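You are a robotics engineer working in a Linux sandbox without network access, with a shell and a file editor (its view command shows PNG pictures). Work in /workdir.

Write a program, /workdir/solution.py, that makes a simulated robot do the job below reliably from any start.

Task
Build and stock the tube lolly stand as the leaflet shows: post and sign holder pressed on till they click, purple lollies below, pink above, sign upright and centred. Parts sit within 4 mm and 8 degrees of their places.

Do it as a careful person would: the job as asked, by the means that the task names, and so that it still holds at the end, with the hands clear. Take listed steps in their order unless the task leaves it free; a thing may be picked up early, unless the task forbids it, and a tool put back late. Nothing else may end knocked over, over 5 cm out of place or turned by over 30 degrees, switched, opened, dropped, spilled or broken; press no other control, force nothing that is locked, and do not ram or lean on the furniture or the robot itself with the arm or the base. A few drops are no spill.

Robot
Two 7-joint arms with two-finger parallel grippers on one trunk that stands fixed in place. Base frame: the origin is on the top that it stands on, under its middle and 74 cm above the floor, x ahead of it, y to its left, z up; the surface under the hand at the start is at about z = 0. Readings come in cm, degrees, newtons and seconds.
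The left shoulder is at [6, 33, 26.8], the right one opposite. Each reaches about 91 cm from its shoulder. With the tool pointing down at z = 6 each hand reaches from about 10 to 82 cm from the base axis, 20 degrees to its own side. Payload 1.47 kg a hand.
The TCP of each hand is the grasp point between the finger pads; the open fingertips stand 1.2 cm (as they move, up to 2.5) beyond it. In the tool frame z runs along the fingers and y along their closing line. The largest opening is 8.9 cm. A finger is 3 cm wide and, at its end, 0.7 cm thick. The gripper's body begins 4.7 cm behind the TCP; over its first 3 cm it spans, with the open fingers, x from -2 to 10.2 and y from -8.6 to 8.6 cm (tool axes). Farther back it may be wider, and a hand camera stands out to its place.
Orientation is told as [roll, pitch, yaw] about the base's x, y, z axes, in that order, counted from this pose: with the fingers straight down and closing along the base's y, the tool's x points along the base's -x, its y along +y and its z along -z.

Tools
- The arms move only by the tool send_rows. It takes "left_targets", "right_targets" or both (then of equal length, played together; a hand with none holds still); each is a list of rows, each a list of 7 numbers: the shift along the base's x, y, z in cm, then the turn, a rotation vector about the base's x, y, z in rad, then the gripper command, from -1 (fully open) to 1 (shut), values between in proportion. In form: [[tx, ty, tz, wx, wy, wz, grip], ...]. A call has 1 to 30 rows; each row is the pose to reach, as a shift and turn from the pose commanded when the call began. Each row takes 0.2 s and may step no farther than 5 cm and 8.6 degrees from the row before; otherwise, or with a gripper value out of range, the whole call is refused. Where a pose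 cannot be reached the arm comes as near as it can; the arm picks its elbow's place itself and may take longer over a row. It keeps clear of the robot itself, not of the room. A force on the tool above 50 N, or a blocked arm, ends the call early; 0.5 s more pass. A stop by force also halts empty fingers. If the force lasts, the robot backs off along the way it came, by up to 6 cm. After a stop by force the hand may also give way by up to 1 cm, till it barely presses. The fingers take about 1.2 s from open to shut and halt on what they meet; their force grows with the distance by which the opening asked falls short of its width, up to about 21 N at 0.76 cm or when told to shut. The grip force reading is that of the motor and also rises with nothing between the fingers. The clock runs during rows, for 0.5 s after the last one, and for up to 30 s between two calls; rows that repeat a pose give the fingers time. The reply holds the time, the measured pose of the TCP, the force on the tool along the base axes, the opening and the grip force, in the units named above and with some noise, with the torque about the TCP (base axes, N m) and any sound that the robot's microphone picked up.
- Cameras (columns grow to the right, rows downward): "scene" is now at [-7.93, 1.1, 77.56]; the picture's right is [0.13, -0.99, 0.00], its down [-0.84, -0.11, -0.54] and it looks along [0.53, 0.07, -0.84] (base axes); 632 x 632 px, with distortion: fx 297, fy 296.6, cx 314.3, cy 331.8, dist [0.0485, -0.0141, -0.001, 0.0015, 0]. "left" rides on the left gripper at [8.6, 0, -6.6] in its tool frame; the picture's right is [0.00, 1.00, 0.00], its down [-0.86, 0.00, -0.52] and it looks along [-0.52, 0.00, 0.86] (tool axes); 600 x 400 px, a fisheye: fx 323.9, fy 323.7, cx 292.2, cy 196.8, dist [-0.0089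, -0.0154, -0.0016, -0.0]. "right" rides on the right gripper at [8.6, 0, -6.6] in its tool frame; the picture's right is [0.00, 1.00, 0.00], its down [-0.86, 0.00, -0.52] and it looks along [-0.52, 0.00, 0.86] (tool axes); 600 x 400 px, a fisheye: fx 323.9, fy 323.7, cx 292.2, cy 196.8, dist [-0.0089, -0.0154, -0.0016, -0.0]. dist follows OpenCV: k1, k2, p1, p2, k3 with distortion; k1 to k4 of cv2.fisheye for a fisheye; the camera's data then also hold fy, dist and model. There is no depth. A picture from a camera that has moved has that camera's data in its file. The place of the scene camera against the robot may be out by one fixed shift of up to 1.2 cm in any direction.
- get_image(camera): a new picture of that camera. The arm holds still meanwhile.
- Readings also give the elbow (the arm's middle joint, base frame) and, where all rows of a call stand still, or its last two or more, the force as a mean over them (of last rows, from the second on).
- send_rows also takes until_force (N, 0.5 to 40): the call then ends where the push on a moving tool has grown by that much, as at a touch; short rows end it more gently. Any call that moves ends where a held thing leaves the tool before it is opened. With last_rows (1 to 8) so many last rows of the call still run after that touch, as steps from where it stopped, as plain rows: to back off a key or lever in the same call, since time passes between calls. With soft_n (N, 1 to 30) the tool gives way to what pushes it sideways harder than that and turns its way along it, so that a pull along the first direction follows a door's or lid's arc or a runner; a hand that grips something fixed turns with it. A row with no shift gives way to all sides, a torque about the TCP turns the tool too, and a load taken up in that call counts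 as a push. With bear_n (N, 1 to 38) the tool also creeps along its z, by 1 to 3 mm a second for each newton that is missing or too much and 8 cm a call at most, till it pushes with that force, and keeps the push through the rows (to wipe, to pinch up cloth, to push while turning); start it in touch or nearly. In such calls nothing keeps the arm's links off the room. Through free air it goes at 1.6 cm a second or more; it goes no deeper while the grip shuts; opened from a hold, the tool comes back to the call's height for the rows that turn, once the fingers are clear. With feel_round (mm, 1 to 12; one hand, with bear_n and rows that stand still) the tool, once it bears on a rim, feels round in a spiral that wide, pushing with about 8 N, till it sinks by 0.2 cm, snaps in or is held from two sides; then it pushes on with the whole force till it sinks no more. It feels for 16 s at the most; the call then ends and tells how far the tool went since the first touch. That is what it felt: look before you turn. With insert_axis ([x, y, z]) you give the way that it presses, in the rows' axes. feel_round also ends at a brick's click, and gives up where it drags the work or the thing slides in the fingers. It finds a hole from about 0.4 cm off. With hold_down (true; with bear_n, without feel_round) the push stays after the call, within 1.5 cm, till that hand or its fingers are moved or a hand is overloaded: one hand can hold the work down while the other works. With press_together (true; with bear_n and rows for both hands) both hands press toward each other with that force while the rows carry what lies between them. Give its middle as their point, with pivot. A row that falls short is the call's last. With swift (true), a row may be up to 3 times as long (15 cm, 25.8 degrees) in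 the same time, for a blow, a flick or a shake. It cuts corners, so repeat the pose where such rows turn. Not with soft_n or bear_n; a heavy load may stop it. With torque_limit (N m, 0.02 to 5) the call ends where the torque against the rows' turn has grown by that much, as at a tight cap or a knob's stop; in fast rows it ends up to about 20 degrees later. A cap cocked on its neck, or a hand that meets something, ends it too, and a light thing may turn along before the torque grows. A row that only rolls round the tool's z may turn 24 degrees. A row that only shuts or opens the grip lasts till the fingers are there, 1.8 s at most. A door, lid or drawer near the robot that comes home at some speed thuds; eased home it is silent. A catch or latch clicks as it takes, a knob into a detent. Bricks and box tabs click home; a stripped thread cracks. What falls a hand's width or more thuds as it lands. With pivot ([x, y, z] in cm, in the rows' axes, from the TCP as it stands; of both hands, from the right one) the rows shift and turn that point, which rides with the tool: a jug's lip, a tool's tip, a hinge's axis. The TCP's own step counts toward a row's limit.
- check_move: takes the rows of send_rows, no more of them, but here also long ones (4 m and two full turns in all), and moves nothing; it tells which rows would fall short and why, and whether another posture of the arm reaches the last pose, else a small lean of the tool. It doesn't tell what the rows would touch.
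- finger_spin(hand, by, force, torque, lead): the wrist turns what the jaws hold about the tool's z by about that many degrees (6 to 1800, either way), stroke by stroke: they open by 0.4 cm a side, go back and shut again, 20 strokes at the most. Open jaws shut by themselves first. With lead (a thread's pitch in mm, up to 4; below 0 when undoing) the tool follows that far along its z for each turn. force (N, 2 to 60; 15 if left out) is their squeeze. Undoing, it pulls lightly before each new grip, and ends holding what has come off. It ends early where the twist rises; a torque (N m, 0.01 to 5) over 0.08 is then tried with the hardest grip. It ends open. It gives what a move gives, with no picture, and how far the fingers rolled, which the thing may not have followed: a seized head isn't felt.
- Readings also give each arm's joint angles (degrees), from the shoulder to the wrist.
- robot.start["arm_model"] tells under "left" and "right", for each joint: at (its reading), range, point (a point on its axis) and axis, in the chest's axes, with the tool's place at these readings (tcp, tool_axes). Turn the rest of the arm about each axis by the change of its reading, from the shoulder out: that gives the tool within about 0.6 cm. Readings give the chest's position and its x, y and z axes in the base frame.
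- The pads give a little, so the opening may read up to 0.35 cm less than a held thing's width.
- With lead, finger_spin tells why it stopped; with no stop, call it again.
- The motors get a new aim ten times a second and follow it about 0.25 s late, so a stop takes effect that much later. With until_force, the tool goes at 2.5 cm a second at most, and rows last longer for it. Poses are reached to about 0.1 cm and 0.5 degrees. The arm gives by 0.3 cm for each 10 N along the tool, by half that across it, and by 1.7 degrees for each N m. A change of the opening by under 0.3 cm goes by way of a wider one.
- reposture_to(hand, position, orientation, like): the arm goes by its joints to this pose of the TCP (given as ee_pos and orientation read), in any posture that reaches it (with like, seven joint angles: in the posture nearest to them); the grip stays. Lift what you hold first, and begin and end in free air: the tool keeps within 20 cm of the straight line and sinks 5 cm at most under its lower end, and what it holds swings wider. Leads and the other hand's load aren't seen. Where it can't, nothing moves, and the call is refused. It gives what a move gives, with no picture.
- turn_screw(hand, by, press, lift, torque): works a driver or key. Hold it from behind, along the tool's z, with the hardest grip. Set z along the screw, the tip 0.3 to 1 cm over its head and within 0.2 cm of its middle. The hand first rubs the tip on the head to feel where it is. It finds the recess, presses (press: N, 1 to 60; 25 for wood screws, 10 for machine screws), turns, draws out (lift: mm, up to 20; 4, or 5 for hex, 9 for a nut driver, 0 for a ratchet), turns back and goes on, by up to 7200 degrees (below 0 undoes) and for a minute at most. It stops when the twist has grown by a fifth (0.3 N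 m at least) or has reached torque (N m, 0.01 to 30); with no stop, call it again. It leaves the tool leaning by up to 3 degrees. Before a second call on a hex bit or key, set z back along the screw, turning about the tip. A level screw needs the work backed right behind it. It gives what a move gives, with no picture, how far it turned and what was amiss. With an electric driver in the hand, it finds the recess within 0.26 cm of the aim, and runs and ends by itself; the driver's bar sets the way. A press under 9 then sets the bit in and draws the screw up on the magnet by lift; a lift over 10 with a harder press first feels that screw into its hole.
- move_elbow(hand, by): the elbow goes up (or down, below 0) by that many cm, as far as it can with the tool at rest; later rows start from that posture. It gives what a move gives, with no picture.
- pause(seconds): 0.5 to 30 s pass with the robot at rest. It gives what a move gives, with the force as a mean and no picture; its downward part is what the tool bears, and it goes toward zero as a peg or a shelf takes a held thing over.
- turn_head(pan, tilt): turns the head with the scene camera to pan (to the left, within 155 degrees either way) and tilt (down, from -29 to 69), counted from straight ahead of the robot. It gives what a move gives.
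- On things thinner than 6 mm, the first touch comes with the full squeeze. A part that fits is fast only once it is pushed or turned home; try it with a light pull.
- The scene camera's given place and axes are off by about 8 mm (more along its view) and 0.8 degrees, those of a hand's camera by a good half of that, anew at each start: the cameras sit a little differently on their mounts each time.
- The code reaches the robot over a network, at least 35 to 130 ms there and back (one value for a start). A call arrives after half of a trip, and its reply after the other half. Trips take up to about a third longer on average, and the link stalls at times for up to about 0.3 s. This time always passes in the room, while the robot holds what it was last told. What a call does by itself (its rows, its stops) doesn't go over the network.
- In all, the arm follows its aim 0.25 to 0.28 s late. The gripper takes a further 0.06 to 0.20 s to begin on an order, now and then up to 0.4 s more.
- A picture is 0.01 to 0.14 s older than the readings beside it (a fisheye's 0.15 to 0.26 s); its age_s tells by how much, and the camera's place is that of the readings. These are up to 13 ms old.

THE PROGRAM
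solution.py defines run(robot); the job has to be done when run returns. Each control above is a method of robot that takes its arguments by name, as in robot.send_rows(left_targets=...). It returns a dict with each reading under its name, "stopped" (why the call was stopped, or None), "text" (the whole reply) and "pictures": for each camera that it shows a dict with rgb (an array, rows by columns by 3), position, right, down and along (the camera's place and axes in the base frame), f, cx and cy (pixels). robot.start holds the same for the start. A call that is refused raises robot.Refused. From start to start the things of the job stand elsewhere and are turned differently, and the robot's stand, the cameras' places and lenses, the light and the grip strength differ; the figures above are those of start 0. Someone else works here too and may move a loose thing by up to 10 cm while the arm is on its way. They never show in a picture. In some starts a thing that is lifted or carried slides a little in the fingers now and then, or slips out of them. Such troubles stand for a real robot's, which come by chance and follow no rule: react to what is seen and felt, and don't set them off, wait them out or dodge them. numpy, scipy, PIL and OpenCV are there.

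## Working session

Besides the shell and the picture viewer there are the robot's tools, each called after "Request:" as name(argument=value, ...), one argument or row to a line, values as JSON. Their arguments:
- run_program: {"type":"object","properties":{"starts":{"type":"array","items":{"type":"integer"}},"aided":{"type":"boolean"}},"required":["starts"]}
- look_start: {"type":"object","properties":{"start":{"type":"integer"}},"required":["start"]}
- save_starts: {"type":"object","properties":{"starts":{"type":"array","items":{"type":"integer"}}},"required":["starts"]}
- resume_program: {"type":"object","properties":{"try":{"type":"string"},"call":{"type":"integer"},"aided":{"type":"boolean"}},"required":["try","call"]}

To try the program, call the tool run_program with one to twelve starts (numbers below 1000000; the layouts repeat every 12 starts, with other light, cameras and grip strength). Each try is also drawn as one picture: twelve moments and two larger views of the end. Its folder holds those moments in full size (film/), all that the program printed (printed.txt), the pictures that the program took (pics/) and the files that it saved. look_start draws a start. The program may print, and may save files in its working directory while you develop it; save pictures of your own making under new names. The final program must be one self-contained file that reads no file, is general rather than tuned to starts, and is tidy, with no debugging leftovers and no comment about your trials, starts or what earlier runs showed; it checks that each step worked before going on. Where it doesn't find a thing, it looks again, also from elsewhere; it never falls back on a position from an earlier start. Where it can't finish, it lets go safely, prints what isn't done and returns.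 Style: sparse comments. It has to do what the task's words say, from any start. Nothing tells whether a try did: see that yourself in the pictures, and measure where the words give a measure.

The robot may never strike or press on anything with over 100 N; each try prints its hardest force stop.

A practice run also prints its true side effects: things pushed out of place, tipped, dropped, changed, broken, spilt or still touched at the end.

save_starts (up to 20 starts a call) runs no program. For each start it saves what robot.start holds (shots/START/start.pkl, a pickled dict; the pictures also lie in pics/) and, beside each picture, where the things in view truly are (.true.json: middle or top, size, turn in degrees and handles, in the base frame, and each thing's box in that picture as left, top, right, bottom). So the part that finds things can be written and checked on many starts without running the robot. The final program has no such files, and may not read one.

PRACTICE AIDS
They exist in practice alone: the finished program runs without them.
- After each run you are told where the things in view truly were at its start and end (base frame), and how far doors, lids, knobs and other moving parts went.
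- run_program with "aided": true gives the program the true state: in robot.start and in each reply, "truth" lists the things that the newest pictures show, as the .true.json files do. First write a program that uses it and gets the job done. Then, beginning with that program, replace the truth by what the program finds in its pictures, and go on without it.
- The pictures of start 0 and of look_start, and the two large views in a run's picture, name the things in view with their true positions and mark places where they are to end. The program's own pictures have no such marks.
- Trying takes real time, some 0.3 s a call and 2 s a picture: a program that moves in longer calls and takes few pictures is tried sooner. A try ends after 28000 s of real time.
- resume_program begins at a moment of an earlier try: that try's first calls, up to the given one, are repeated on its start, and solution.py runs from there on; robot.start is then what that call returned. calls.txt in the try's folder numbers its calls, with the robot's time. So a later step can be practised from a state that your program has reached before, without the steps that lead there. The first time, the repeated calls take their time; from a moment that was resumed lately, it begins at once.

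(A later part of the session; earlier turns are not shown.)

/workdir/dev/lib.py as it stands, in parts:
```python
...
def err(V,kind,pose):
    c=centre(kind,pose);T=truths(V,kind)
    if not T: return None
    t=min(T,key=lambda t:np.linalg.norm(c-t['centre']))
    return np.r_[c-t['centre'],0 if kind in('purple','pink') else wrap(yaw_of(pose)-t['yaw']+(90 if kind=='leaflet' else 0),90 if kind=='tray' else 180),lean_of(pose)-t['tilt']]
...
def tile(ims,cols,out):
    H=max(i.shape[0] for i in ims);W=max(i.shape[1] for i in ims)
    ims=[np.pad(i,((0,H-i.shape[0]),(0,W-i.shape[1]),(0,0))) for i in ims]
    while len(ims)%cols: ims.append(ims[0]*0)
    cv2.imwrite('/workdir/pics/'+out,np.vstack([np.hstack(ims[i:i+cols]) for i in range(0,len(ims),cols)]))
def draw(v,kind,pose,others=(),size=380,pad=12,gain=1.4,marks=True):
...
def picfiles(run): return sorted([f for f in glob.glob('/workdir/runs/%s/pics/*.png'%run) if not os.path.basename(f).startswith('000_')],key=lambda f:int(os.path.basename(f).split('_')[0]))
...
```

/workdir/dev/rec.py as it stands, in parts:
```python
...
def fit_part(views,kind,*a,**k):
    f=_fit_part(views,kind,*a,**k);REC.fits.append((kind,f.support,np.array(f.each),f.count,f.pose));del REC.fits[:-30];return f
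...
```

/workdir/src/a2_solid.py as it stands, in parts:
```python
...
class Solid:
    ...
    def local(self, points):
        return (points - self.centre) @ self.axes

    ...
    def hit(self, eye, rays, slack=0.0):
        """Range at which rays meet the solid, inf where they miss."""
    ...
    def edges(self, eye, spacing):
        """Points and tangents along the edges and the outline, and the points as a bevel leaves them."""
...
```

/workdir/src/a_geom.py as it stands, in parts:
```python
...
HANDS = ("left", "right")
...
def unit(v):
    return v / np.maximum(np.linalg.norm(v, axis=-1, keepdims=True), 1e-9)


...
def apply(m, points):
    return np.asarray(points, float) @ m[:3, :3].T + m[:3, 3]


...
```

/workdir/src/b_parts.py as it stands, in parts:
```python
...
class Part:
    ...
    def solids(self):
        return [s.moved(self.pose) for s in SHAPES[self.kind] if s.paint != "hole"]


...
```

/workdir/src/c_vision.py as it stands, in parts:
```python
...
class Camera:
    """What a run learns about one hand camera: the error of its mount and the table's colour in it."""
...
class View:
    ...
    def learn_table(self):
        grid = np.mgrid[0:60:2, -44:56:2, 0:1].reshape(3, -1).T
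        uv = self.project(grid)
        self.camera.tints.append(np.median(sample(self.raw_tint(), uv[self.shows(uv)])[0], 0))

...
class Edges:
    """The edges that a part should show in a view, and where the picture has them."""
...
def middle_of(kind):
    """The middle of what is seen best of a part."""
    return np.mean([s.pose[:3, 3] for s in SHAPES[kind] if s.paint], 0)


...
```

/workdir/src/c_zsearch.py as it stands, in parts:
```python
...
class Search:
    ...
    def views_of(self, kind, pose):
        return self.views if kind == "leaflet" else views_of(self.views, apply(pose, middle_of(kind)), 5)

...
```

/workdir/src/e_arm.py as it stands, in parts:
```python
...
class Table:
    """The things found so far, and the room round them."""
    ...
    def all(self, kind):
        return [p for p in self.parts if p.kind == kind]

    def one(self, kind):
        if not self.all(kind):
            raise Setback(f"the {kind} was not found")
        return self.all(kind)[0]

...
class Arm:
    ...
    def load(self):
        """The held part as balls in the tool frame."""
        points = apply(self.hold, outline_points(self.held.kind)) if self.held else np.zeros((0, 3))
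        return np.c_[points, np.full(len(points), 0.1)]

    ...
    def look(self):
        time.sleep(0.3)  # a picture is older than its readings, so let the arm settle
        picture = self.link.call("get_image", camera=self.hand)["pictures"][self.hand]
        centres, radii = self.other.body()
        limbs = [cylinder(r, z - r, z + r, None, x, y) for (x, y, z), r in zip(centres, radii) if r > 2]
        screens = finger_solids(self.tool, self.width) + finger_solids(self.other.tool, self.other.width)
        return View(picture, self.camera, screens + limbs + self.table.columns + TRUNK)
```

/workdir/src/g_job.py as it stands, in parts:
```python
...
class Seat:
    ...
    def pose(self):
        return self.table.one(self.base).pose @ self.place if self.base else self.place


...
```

```bash
cd /workdir && cat > dev/calls.py <<'E'
import pickle,numpy as np,sys
log=pickle.load(open('/workdir/runs/%s/log.pkl'%sys.argv[1],'rb'))
for i in range(int(sys.argv[2]),int(sys.argv[3])):
    n,k,r=log[i];h=k.get('hand') or k.get('camera') or [x for x in ('left','right') if x+'_targets' in k][0]
    a={a:np.round(b,1).tolist() for a,b in k.items() if a in('position','orientation','like','until_force')}
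    if n=='send_rows': a['rows']=(len(k[h+'_targets']),np.round(k[h+'_targets'][-1],2).tolist())
    print(i,n[:6],h,a,r if isinstance(r,str) else (r[h+'_ee_pos'],r[h+'_joint angles'] if 'q' in sys.argv else r[h+'_contact_force'],r[h+'_width'],(r['stopped'] or '')[:30]) if h+'_ee_pos' in r else '')
E
python3 dev/calls.py 013_start3 450 452 q; python3 dev/calls.py 013_start3 489 494 q; python3 dev/calls.py 013_start9 472 476 q; python3 dev/calls.py 013_start0 81 87
cat >> dev/lib.py <<'E'
def state_at(run,call,log=None):
    """views and table as the program had them at the first mark from this call on"""
    marks=pickle.load(open('/workdir/runs/%s/marks.pkl'%run,'rb'));m=next(m for m in marks if m[0]>=call)
    T=Table();T.parts=[Part(k,p) for k,p,s,l in m[2] if not l];cams={h:Camera() for h in HANDS}
    for h in HANDS: cams[h].mount=m[3][h][0]
    return m,T,cams
def runviews(run,cams,lo=0,hi=10**9):
    log=pickle.load(open('/workdir/runs/'+run+'/log.pkl','rb'));F=iter(picfiles(run));out=[];last=log[0][2];n0=0
    class L: state=last
    T=Table();A={h:Arm(L,h,T) for h in HANDS};A['left'].other,A['right'].other=A['right'],A['left'];time.sleep=lambda s:None
    for i,(n,k,r) in enumerate(log):
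        if isinstance(r,dict) and 'clock' in r: L.state=r
        if n=='get_image':
            f=next(F);n0+=1;h=k['camera']
            if n0>13 and not lo<=i<=hi: continue
            r['pictures'][h]['rgb']=cv2.imread(f)[...,::-1].copy();L.call=lambda *a,**k:r;A[h].camera=cams[h];v=A[h].look()
            v.hand=h;v.truth=r.get('truth');v.call=i;v.state=L.state;v.tool=A[h].tool
            if n0<=13: v.learn_table()
            if lo<=i<=hi: out.append(v)
    return out
E
cat > /tmp/t12.py <<'E'
exec(open('/workdir/dev/lib.py').read())
run='013_start9';m,T,cams=state_at(run,463);V=runviews(run,cams,461,463);tier=T.one('tier');O=T.solids([tier])
ims=[draw(v,'tier',tier.pose,O,size=430) for v in V]
p=[p for p in T.all('pink') if p.pose[2,3]>13.5][0];O=T.solids([p]);ims+=[draw(v,'pink',p.pose,O,size=430) for v in V]
m,T,cams=state_at(run,510);V=runviews(run,cams,476,510);tier=T.one('tier');O=T.solids([tier])
vs=views_of(V,apply(tier.pose,middle_of('tier')),5);f=fit_part(vs,'tier',tier.pose,(.15,.15,0,0,0,2),(4,2),O);print(f.support,f.each,err(V,'tier',f.pose))
ims+=[draw(v,'tier',tier.pose,O,size=430) for v in vs]
tile(ims,3,'a.png')
E
python3 /tmp/t12.py
```

```text
450 get_im left {} 
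451 repost left {'position': [10.8, -17.5, 18.2], 'orientation': [0.0, 0.0, 117.2], 'like': [84.6, 9.5, 0.0, 113.0, -0.0, 57.5, 21.8]} it found no way there; nothing moved
489 send_r left {'rows': (2, [0.0, 0.0, 0.0, 0.0, 0.0, 0.0, 0.57])} ([41.01, 33.01, 40.0], [0.3, -22.9, -0.2, 111.1, -0.1, 91.8, 0.2], 1.81, '')
490 repost left {'position': [21.5, -12.0, 22.2], 'orientation': [0.0, 0.0, 117.1], 'like': [70.9, 1.5, 0.0, 116.0, -0.0, 62.4, 8.0]} ([21.63, -11.92, 22.24], [60.2, 1.6, 10.8, 116.0, -0.3, 62.5, 8.4], 1.81, '')
491 send_r left {'rows': (2, [-0.1, -0.06, -3.99, -0.0, -0.0, -0.0, 0.57])} ([21.53, -12.09, 18.28], [60.0, 4.2, 11.2, 119.8, -1.0, 56.0, 8.5], 1.81, '')
492 get_im left {} 
493 repost left {'position': [10.9, -17.4, 18.2], 'orientation': [0.0, 0.0, 117.1], 'like': [84.5, 9.5, 0.0, 113.0, -0.0, 57.5, 21.6]} it found no way there; nothing moved
472 get_im left {} 
473 repost left {'position': [41.0, 33.0, 40.0], 'orientation': [-0.0, 0.0, -180.0], 'like': [0.0, -22.9, 0.0, 111.1, -0.0, 91.9, 0.0]} ([41.02, 33.06, 39.98], [0.3, -22.7, -0.3, 110.9, -0.1, 92.0, 0.2], 8.85, '')
474 send_r right {'rows': (2, [0.0, 0.0, 0.0, 0.0, 0.0, 0.0, 0.16])} ([29.56, 7.02, 26.72], [56.4, -0.9, 9.6, 111.9, -14.4, 71.9, -76.1], 3.72, '')
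475 repost right {'position': [41.0, -33.0, 40.0], 'orientation': [0.0, 0.0, 180.0], 'like': [0.0, -22.9, 0.0, 111.0, 0.0, 91.9, 0.0]} ([41.0, -33.02, 40.04], [-0.1, -22.9, 0.0, 111.0, 0.1, 91.9, -0.4], 3.72, '')
81 send_r left {'until_force': 10, 'rows': (7, [0.0, 0.0, 3.5, 0.0, 0.0, 0.0, 1.0])} ([48.81, 39.6, 11.44], [0.9, -1.1, -0.8], 2.15, '')
82 send_r left {'rows': (4, [0.0, 0.0, 8.0, 0.0, 0.0, 0.0, 1.0])} ([48.8, 39.58, 19.37], [-1.0, -0.4, -1.1], 2.15, '')
83 repost left {'position': [37.8, 2.4, 21.0], 'orientation': [0.0, 0.0, 142.0], 'like': [43.9, -4.2, 0.0, 124.7, -0.0, 59.5, 5.9]} ([37.8, 2.32, 21.01], [0.2, -0.5, 0.1], 0.01, '')
84 repost left {'position': [41.0, 33.0, 40.0], 'orientation': [-0.0, 0.0, -180.0], 'like': [0.0, -22.9, 0.0, 111.1, -0.0, 91.8, 0.0]} ([38.03, 2.57, 21.1], [0.7, 1.2, 0.8], 0.01, 'stopped (left hand): the held ')
85 repost left {'position': [41.0, 33.0, 40.0], 'orientation': [-0.0, 0.0, -180.0], 'like': [0.0, -22.9, 0.0, 111.1, -0.0, 91.8, 0.0]} ([41.03, 33.04, 39.97], [-0.5, 0.0, 0.0], 0.01, '')
86 send_r left {'rows': (2, [0.0, 0.0, 0.0, 0.0, 0.0, 0.0, -1.0])} ([41.04, 33.03, 39.96], [-0.4, 0.4, 0.0], 8.91, '')
0.12417780659517628 [np.float64(0.014523023095443038), np.float64(0.1376040285967044), np.float64(0.15699206146542494), np.float64(0.21720368949993143), np.float64(0.13166872341257568)] [ 0.16 -0.08 -0.    4.84  0.  ]
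```

View /workdir/pics/a.png

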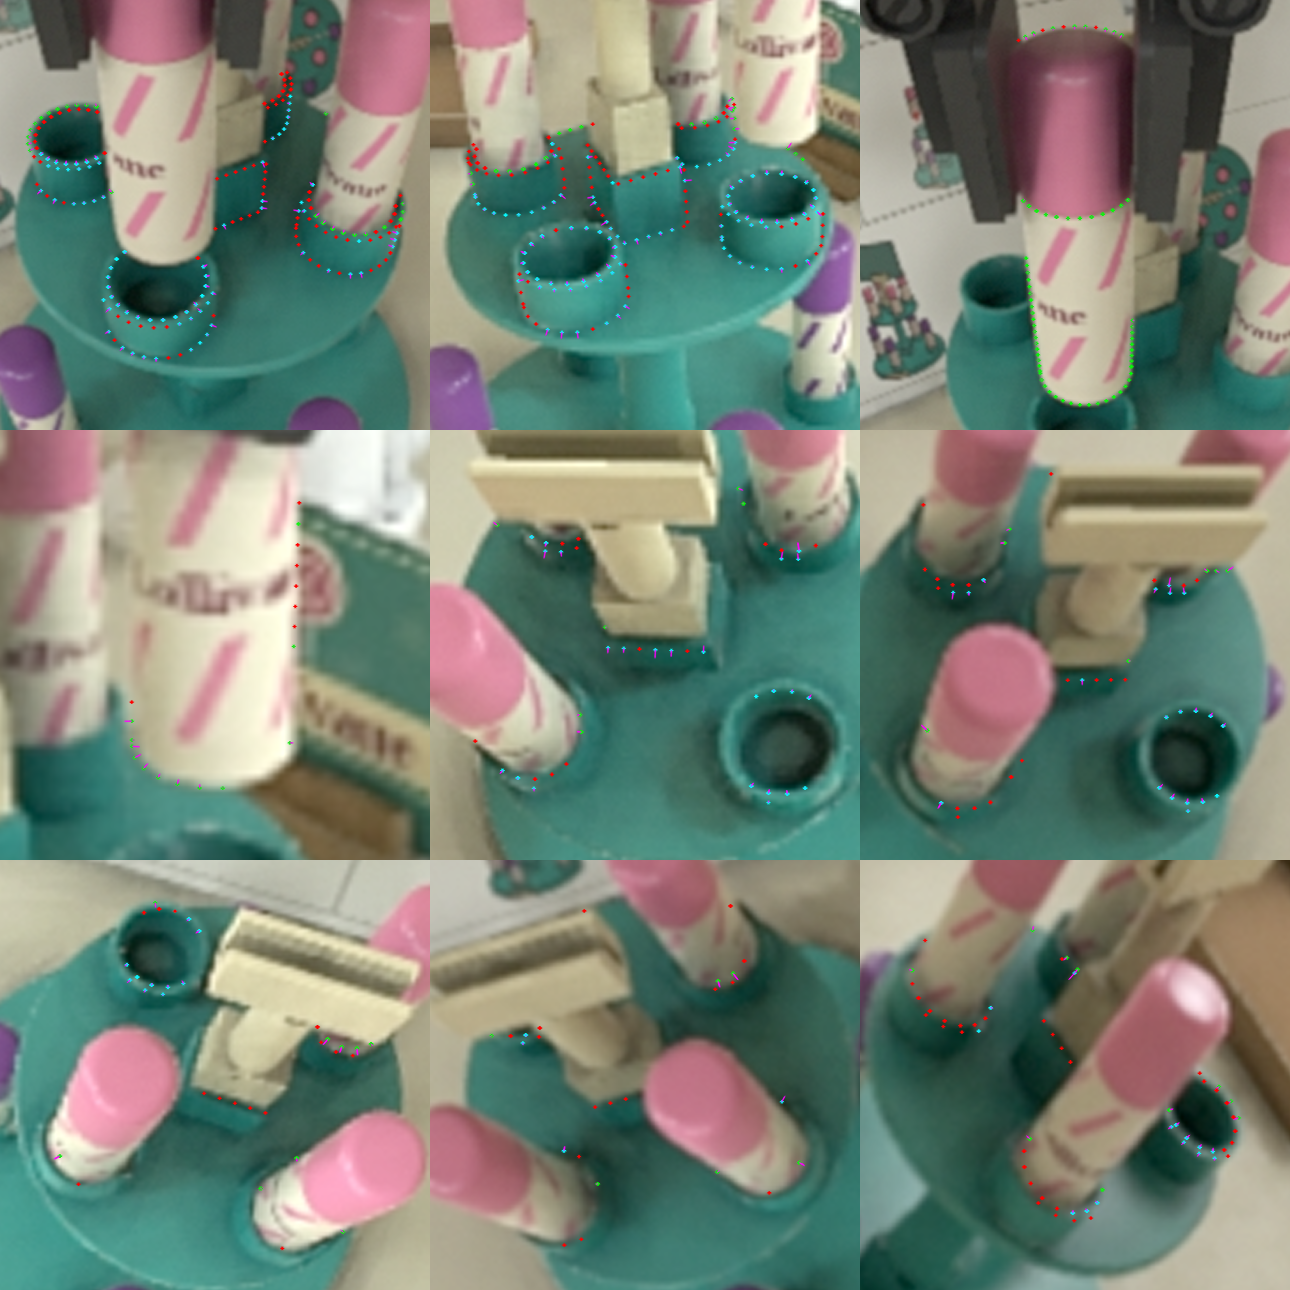

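```bash
cd /workdir && cat > /tmp/t12.py <<'E'
exec(open('/workdir/dev/lib.py').read())
run='013_start9';m,T,cams=state_at(run,463);V=runviews(run,cams,461,463);tier=T.one('tier');O=T.solids([tier])
print([(p.kind,p.pose[:3,3]) for p in T.parts])
for v in V:
    e=Edges(v,'tier',tier.pose,2,O);r=np.hypot(*e.local[:,:2].T);print(len(r),(r>5.55).sum())
    eye=v.pose[:3,3];own=tier.solids();pts=own[0].edges(eye,.3)[0];rng=np.linalg.norm(pts-eye,axis=1);s=unit(pts-eye)
    print(len(pts),[(i,int((x.hit(eye,s,-.02)<rng-.05).sum())) for i,x in enumerate(own+O+v.screens) if (x.hit(eye,s,-.02)<rng-.05).any()])
    e=Edges(v,'tier',tier.pose,2,());r=np.hypot(*e.local[:,:2].T);print(len(r),(r>5.55).sum())
E
python3 /tmp/t12.py
```

```text
[('leaflet', array([46.3 , -1.74,  0.  ])), ('foot', array([33.56,  3.1 ,  0.  ])), ('tier', array([33.56,  3.13, 12.6 ])), ('post', array([33.56,  3.1 ,  2.  ])), ('sign', array([ 15.79, -13.96,   0.6 ])), ('rest', array([ 15.79, -13.96,   0.  ])), ('tray', array([ 34.34, -34.02,   0.  ])), ('tray', array([27.89, 33.93,  0.  ])), ('block', array([12.98,  0.69,  0.  ])), ('purple', array([33.57, -3.54,  1.8 ])), ('purple', array([27.05,  3.09,  1.8 ])), ('purple', array([40.24,  2.9 ,  1.8 ])), ('purple', array([33.69,  9.64,  1.8 ])), ('pink', array([36.26,  0.14, 13.  ])), ('pink', array([30.65,  5.99, 16.49])), ('pink', array([  4.57, -15.78,   0.  ])), ('pink', array([30.43,  0.5 , 13.  ])), ('holder', array([33.56,  3.13, 15.06]))]
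252 3
240 [(0, 122), (3, 14), (4, 22), (5, 24), (17, 1), (47, 14), (49, 28), (53, 28), (54, 20), (55, 12)]
422 14
254 7
240 [(0, 122), (1, 1), (2, 1), (3, 20), (4, 25), (17, 10), (47, 18), (49, 9), (53, 16), (54, 18)]
356 16
```

```bash
cd /workdir && python3 - <<'E'
import pickle,numpy as np
for m in pickle.load(open('runs/013_start9/marks.pkl','rb'))[::6]:
    print(m[0],{k:'%.0e'%abs(np.linalg.det(p[:3,:3])-1) for k,p,s,l in m[2] if k in('foot','tier')},[ '%.0e'%abs(np.linalg.det(v[1][1][:3,:3])-1) for v in m[3].values() if v[1]])
E
```

```text
73 {'foot': '0e+00', 'tier': '0e+00'} []
116 {'foot': '1e-14', 'tier': '0e+00'} ['1e-14']
158 {'foot': '4e-13', 'tier': '0e+00'} []
208 {'foot': '1e-11', 'tier': '0e+00'} ['2e-15']
255 {'foot': '3e-10', 'tier': '0e+00'} []
312 {'foot': '7e-09', 'tier': '0e+00'} ['4e-15']
355 {'foot': '2e-07', 'tier': '9e-07'} []
404 {'foot': '5e-06', 'tier': '9e-05'} ['3e-15']
446 {'foot': '1e-04', 'tier': '4e-03'} []
582 {'foot': '0e+00'} []
```

```bash
cd /workdir && wc -l src/*.py dev/*.py && cat build.sh && cat src/a_geom.py src/a2_solid.py src/b_parts.py
```

```text
   114 src/a2_solid.py
    84 src/a_geom.py
    60 src/b_parts.py
   267 src/c_vision.py
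   200 src/c_zsearch.py
   122 src/d_motion.py
   273 src/e_arm.py
   103 src/f_plan.py
   354 src/g_job.py
    82 dev/b1.py
    32 dev/base0.py
     7 dev/calls.py
    56 dev/dims.py
    38 dev/fake.py
    36 dev/kin0.py
    98 dev/lib.py
    86 dev/rec.py
    48 dev/v0.py
  2060 total
#!/bin/bash
# build.sh [extra files...]
cd /workdir
cat src/a_geom.py src/a2_solid.py $(ls src/[b-z]*.py) "$@" > solution.py
python3 -m py_compile solution.py && wc -l solution.py
"""Builds and stocks the tube lolly stand in the leaflet's order. Lengths in cm, base frame."""
import functools
import itertools
import time

import cv2
import numpy as np
from scipy.spatial.distance import cdist
from scipy.spatial.transform import Rotation

HANDS = ("left", "right")
UP = np.array([0.0, 0.0, 1.0])
TOOL_DOWN = np.diag([-1.0, 1.0, -1.0])


# ---------------------------------------------------------------- geometry

def unit(v):
    return v / np.maximum(np.linalg.norm(v, axis=-1, keepdims=True), 1e-9)


def turn(axis, degrees):
    c, s = np.cos(np.radians(degrees)), np.sin(np.radians(degrees))
    i, j = {"x": (1, 2), "y": (2, 0), "z": (0, 1)}[axis]
    m = np.eye(3)
    m[i, i], m[i, j], m[j, i], m[j, j] = c, -s, s, c
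    return m


def frame(position=(0, 0, 0), rotation=None):
    m = np.eye(4)
    m[:3, 3] = position
    if rotation is not None:
        m[:3, :3] = rotation
    return m


def upright(x, y, z, yaw=0.0):
    return frame((x, y, z), turn("z", yaw))


def twist(v):
    """Frame from a shift and a rotation vector in degrees."""
    return frame(v[:3], cv2.Rodrigues(np.radians(np.asarray(v[3:], float)))[0])


def inverse(m):
    return frame(-m[:3, :3].T @ m[:3, 3], m[:3, :3].T)


def apply(m, points):
    return np.asarray(points, float) @ m[:3, :3].T + m[:3, 3]


def shifted(m, by):
    return frame(m[:3, 3] + np.asarray(by, float), m[:3, :3])


def rotvec(rotation):
    return Rotation.from_matrix(rotation).as_rotvec()


def yaw_of(m):
    return np.degrees(np.arctan2(m[1, 0], m[0, 0]))


def lean_of(m):
    return np.degrees(np.arccos(np.clip(m[2, 2], -1, 1)))


def wrap(angle, period=360.0):
    return (angle + period / 2) % period - period / 2


def gap(a, b):
    """Distance and angle between two frames."""
    return (np.linalg.norm(a[:3, 3] - b[:3, 3]),
            np.degrees(np.linalg.norm(rotvec(a[:3, :3] @ b[:3, :3].T))))


def between(a, b, t):
    w = rotvec(b[:3, :3] @ a[:3, :3].T)
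    return frame(a[:3, 3] + t * (b[:3, 3] - a[:3, 3]), cv2.Rodrigues(w * t)[0] @ a[:3, :3])



def axes_along(z, towards_x=(1.0, 0.013, 0.007)):
    z = unit(np.asarray(z, float))
    y = unit(np.cross(z, towards_x))
    return np.column_stack([np.cross(y, z), y, z])


def line_points(middle, axis, half, spacing):
    """Rows of point, tangent and point again along a straight edge."""
    reach = half - 0.12
    steps = np.linspace(-reach, reach, 2 + int(2 * reach / spacing) if reach > 0.05 else 0)[:, None]
    tangent = np.eye(3)[axis] + 0 * steps
    return np.stack([middle + steps * tangent, tangent, middle + steps * tangent], 1)


@functools.cache
def fixed_edges(half, round_, bevel, spacing):
    if not round_:
        return np.vstack([line_points(np.insert(signs, axis, 0) * half, axis, half[axis], spacing)
                          for axis in range(3) for signs in itertools.product((-1, 1), repeat=2)])
    angle = np.linspace(0, 2 * np.pi, max(16, int(2 * np.pi * half[0] / spacing)), endpoint=False)
    out = np.c_[np.cos(angle), np.sin(angle), 0 * angle]
    rims = [(half[0] * out + end * half[2] * UP, bevel * (end > 0) * (out + UP)) for end in (-1, 1)]
    return np.vstack([np.stack([rim, np.cross(UP, out), rim - cut], 1) for rim, cut in rims])


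class Solid:
    """A box, or a cylinder about its own z whose top may be bevelled."""

    def __init__(self, pose, half, round_=False, paint=None, bevel=0.0):
        self.centre, self.axes = pose[:3, 3], pose[:3, :3]
        self.pose, self.half, self.round, self.paint, self.bevel = pose, np.asarray(half, float), round_, paint, bevel

    def moved(self, m):
        return Solid(m @ self.pose, self.half, self.round, self.paint, self.bevel)

    def local(self, points):
        return (points - self.centre) @ self.axes

    def distance(self, points):
        p = np.abs(self.local(points)).T
        d = np.array([np.hypot(p[0], p[1]) - self.half[0], p[2] - self.half[2]] if self.round else
                     [p[i] - self.half[i] for i in range(3)])
        return (np.sqrt((np.maximum(d, 0) ** 2).sum(0)) + np.minimum(d.max(0), 0)).T

    def hit(self, eye, rays, slack=0.0):
        """Range at which rays meet the solid, inf where they miss."""
        o, d, half = self.local(eye), self.axes.T @ rays.T + 1e-9, self.half + slack
        middle, span = -o[:, None] / d, np.abs(half[:, None] / d)
        if self.round:
            level = d[0] ** 2 + d[1] ** 2
            middle[:2] = -(o[:2] @ d[:2]) / level
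            chord = middle[0] ** 2 - (o[:2] @ o[:2] - half[0] ** 2) / level
            span[:2] = np.sign(chord) * np.sqrt(np.abs(chord))
        enter, leave = (middle - span).max(0), (middle + span).min(0)
        return np.where((enter < leave) & (leave > 0), enter, np.inf)

    def upness(self, points):
        """Upward part of the surface's normal at points on it."""
        p = self.local(points)
        face = (np.abs(p) - self.half).argmax(1)
        normal = np.eye(3)[face] * np.sign(p)
        if self.round:
            side = np.hypot(p[:, 0], p[:, 1]) - self.half[0] > np.abs(p[:, 2]) - self.half[2]
            normal = np.where(side[:, None], unit(p * (1, 1, 0)), np.sign(p) * UP)
        return normal @ self.axes[2]

    def edges(self, eye, spacing):
        """Points and tangents along the edges and the outline, and the points as a bevel leaves them."""
        rows, o = [fixed_edges(tuple(self.half), self.round, self.bevel, spacing)], self.local(eye)
        if self.round and np.hypot(o[0], o[1]) > self.half[0]:
            for side in (-1, 1):
                a = np.arctan2(o[1], o[0]) + side * np.arccos(self.half[0] / np.hypot(o[0], o[1]))
                rows.append(line_points(self.half[0] * np.array([np.cos(a), np.sin(a), 0]), 2, self.half[2], spacing))
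        rows = np.vstack(rows) @ self.axes.T
        return rows[:, 0] + self.centre, rows[:, 1], rows[:, 2] + self.centre


def box(length, width, bottom, top, paint=None, x=0.0, y=0.0):
    return Solid(frame((x, y, (bottom + top) / 2)), (length / 2, width / 2, (top - bottom) / 2), False, paint)


def cylinder(radius, bottom, top, paint=None, x=0.0, y=0.0, bevel=0.0):
    return Solid(frame((x, y, (bottom + top) / 2)), (radius, radius, (top - bottom) / 2), True, paint, bevel)


def rod(a, b, radius):
    a, b = np.asarray(a, float), np.asarray(b, float)
    return Solid(frame((a + b) / 2, axes_along(b - a)), (radius, radius, np.linalg.norm(b - a) / 2), True)


def distance_to(solids, points):
    return np.min([s.distance(points) for s in solids], 0)


def in_line(solids, eye, rays):
    """The solids that the rays come near."""
    if not solids or not len(rays):
        return []
    towards = np.array([s.centre for s in solids]) - eye
    sizes = np.linalg.norm([s.half for s in solids], axis=1) + 0.3
    along = np.maximum((towards @ rays.T).max(1), 0)
    return [s for s, near in zip(solids, (towards ** 2).sum(1) - along ** 2 < sizes ** 2) if near]


def first_hit(solids, eye, rays):
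    """Index of the solid that each ray meets first (-1 for none), and how far the surface there faces up."""
    ranges = np.array([s.hit(eye, rays) for s in solids])
    index, upness = np.where(np.isfinite(ranges.min(0)), ranges.argmin(0), -1), np.zeros(len(rays))
    for i in set(index) - {-1}:
        rows = index == i
        upness[rows] = solids[i].upness(eye + rays[rows] * ranges[i, rows, None])
    return index, upness

# ---------------------------------------------------------------- the things

LOLLIES = ("purple", "pink")
FIXTURES = ("leaflet", "tray", "block")
STOCK = {"leaflet": 1, "foot": 1, "tier": 1, "post": 1, "sign": 1, "tray": 2, "block": 1, "purple": 4, "pink": 4, "holder": 1}
FOOT_CUPS = [6.6 * turn("z", a)[:2, 0] for a in (0, 90, 180, 270)]
TIER_CUPS = [4.1 * turn("z", a)[:2, 0] for a in (45, 135, 225, 315)]


def cups(places, bottom, top):
    return [s for x, y in places
            for s in (cylinder(1.41, bottom, top, "teal", x, y), cylinder(1.2, top, top + 0.004, "hole", x, y))]


def lolly(colour):
    return [cylinder(1.07, 5.25, 8.0, colour, bevel=0.07), cylinder(1.07, 0.0, 5.25)]


SHAPES = {
    "foot": [cylinder(8.5, 0, 1.8, "teal"), box(2.64, 2.23, 1.8, 3.8, "teal"), box(1.68, 1.18, 3.8, 3.804, "hole")]
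    + cups(FOOT_CUPS, 1.8, 3.2),
    "tier": [cylinder(5.66, 0, 0.4, "teal"), box(2.46, 2.05, 0.4, 2.4, "teal"), box(1.34, 0.88, 2.4, 2.404, "hole")]
    + cups(TIER_CUPS, 0.4, 1.8),
    "post": [box(1.6, 1.1, 0, 1.8, "teal"), cylinder(1.2, 1.8, 2.7, "teal"), cylinder(1.03, 2.7, 10.3, "teal"),
             cylinder(1.3, 10.3, 10.6, "teal"), box(1.25, 0.83, 10.6, 14.65, "teal")],
    "holder": [box(2.0, 1.6, 0, 1.97, "cream"), cylinder(0.6, 1.97, 5.8, "cream"), box(4.0, 1.18, 5.8, 7.8, "cream")],
    "sign": [box(11, 0.004, *span, "teal", y=y) for span in ((4.02, 9), (0, 2.0)) for y in (-0.15, 0.15)] + [box(11, 0.296, 0, 9)],
    "purple": lolly("purple"),
    "pink": lolly("pink"),
    "leaflet": [Solid(frame((7.0, 0, 13.3), turn("y", 27.8)), (0.15, 21, 15), False, "paper")],
    "tray": [box(13.75, 13.75, 0, 0.4, "wood")]
    + [box(13.75, 0.4, 0.4, 2.2, "wood", y=6.68).moved(upright(0, 0, 0, yaw)) for yaw in (0, 90, 180, 270)],
    "block": [box(13, 6, 0, 0.8, "wood"), box(3.7, 3.3, 0.8, 2.6, "wood", x=-3.5), box(1.2, 0.8, 0.8, 2.3, "wood", x=3.5)],
    "rest": [box(8, 5, 0, 0.6, "wood"), box(8, 2.0, 0.6, 2.0, "wood")],
    "unseen": [box(200, 200, 0, 17), box(60, 200, 0, 27, x=76)],
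}
SHAPES.update({"foot plate": SHAPES["foot"][:1], "tier plate": SHAPES["tier"][:1]})


class Part:
    def __init__(self, kind, pose, seat=None):
        self.kind, self.pose, self.seat, self.lost = kind, pose, seat, False

    def solids(self):
        return [s.moved(self.pose) for s in SHAPES[self.kind] if s.paint != "hole"]


TRUNK = [cylinder(4.8, 0, 5.5), cylinder(3.6, 5.5, 9), box(17.5, 5.4, 8.6, 11, x=-1.9),
         rod((-1, 0, 10), (-13, 0, 70), 2.0), box(14, 16, 66, 86, x=-10)]


def finger_solids(tool, width):
    tip, half = fingertip(width), width / 2
    return [s.moved(tool) for side in (-1, 1) for s in (
        box(3.1, 0.7, tip - 4.3, tip, y=side * (half + 0.35)),
        box(2.0, 0.6, tip - 4.3, tip - 1.0, y=side * (half + 1.0)),
        box(2.8, 2.0, tip - 5.6, tip - 3.7, y=side * (half + 1.0)),
        box(2.8, 5.0, -6.5, tip - 4.9, y=side * (half + 2.5)))]
```

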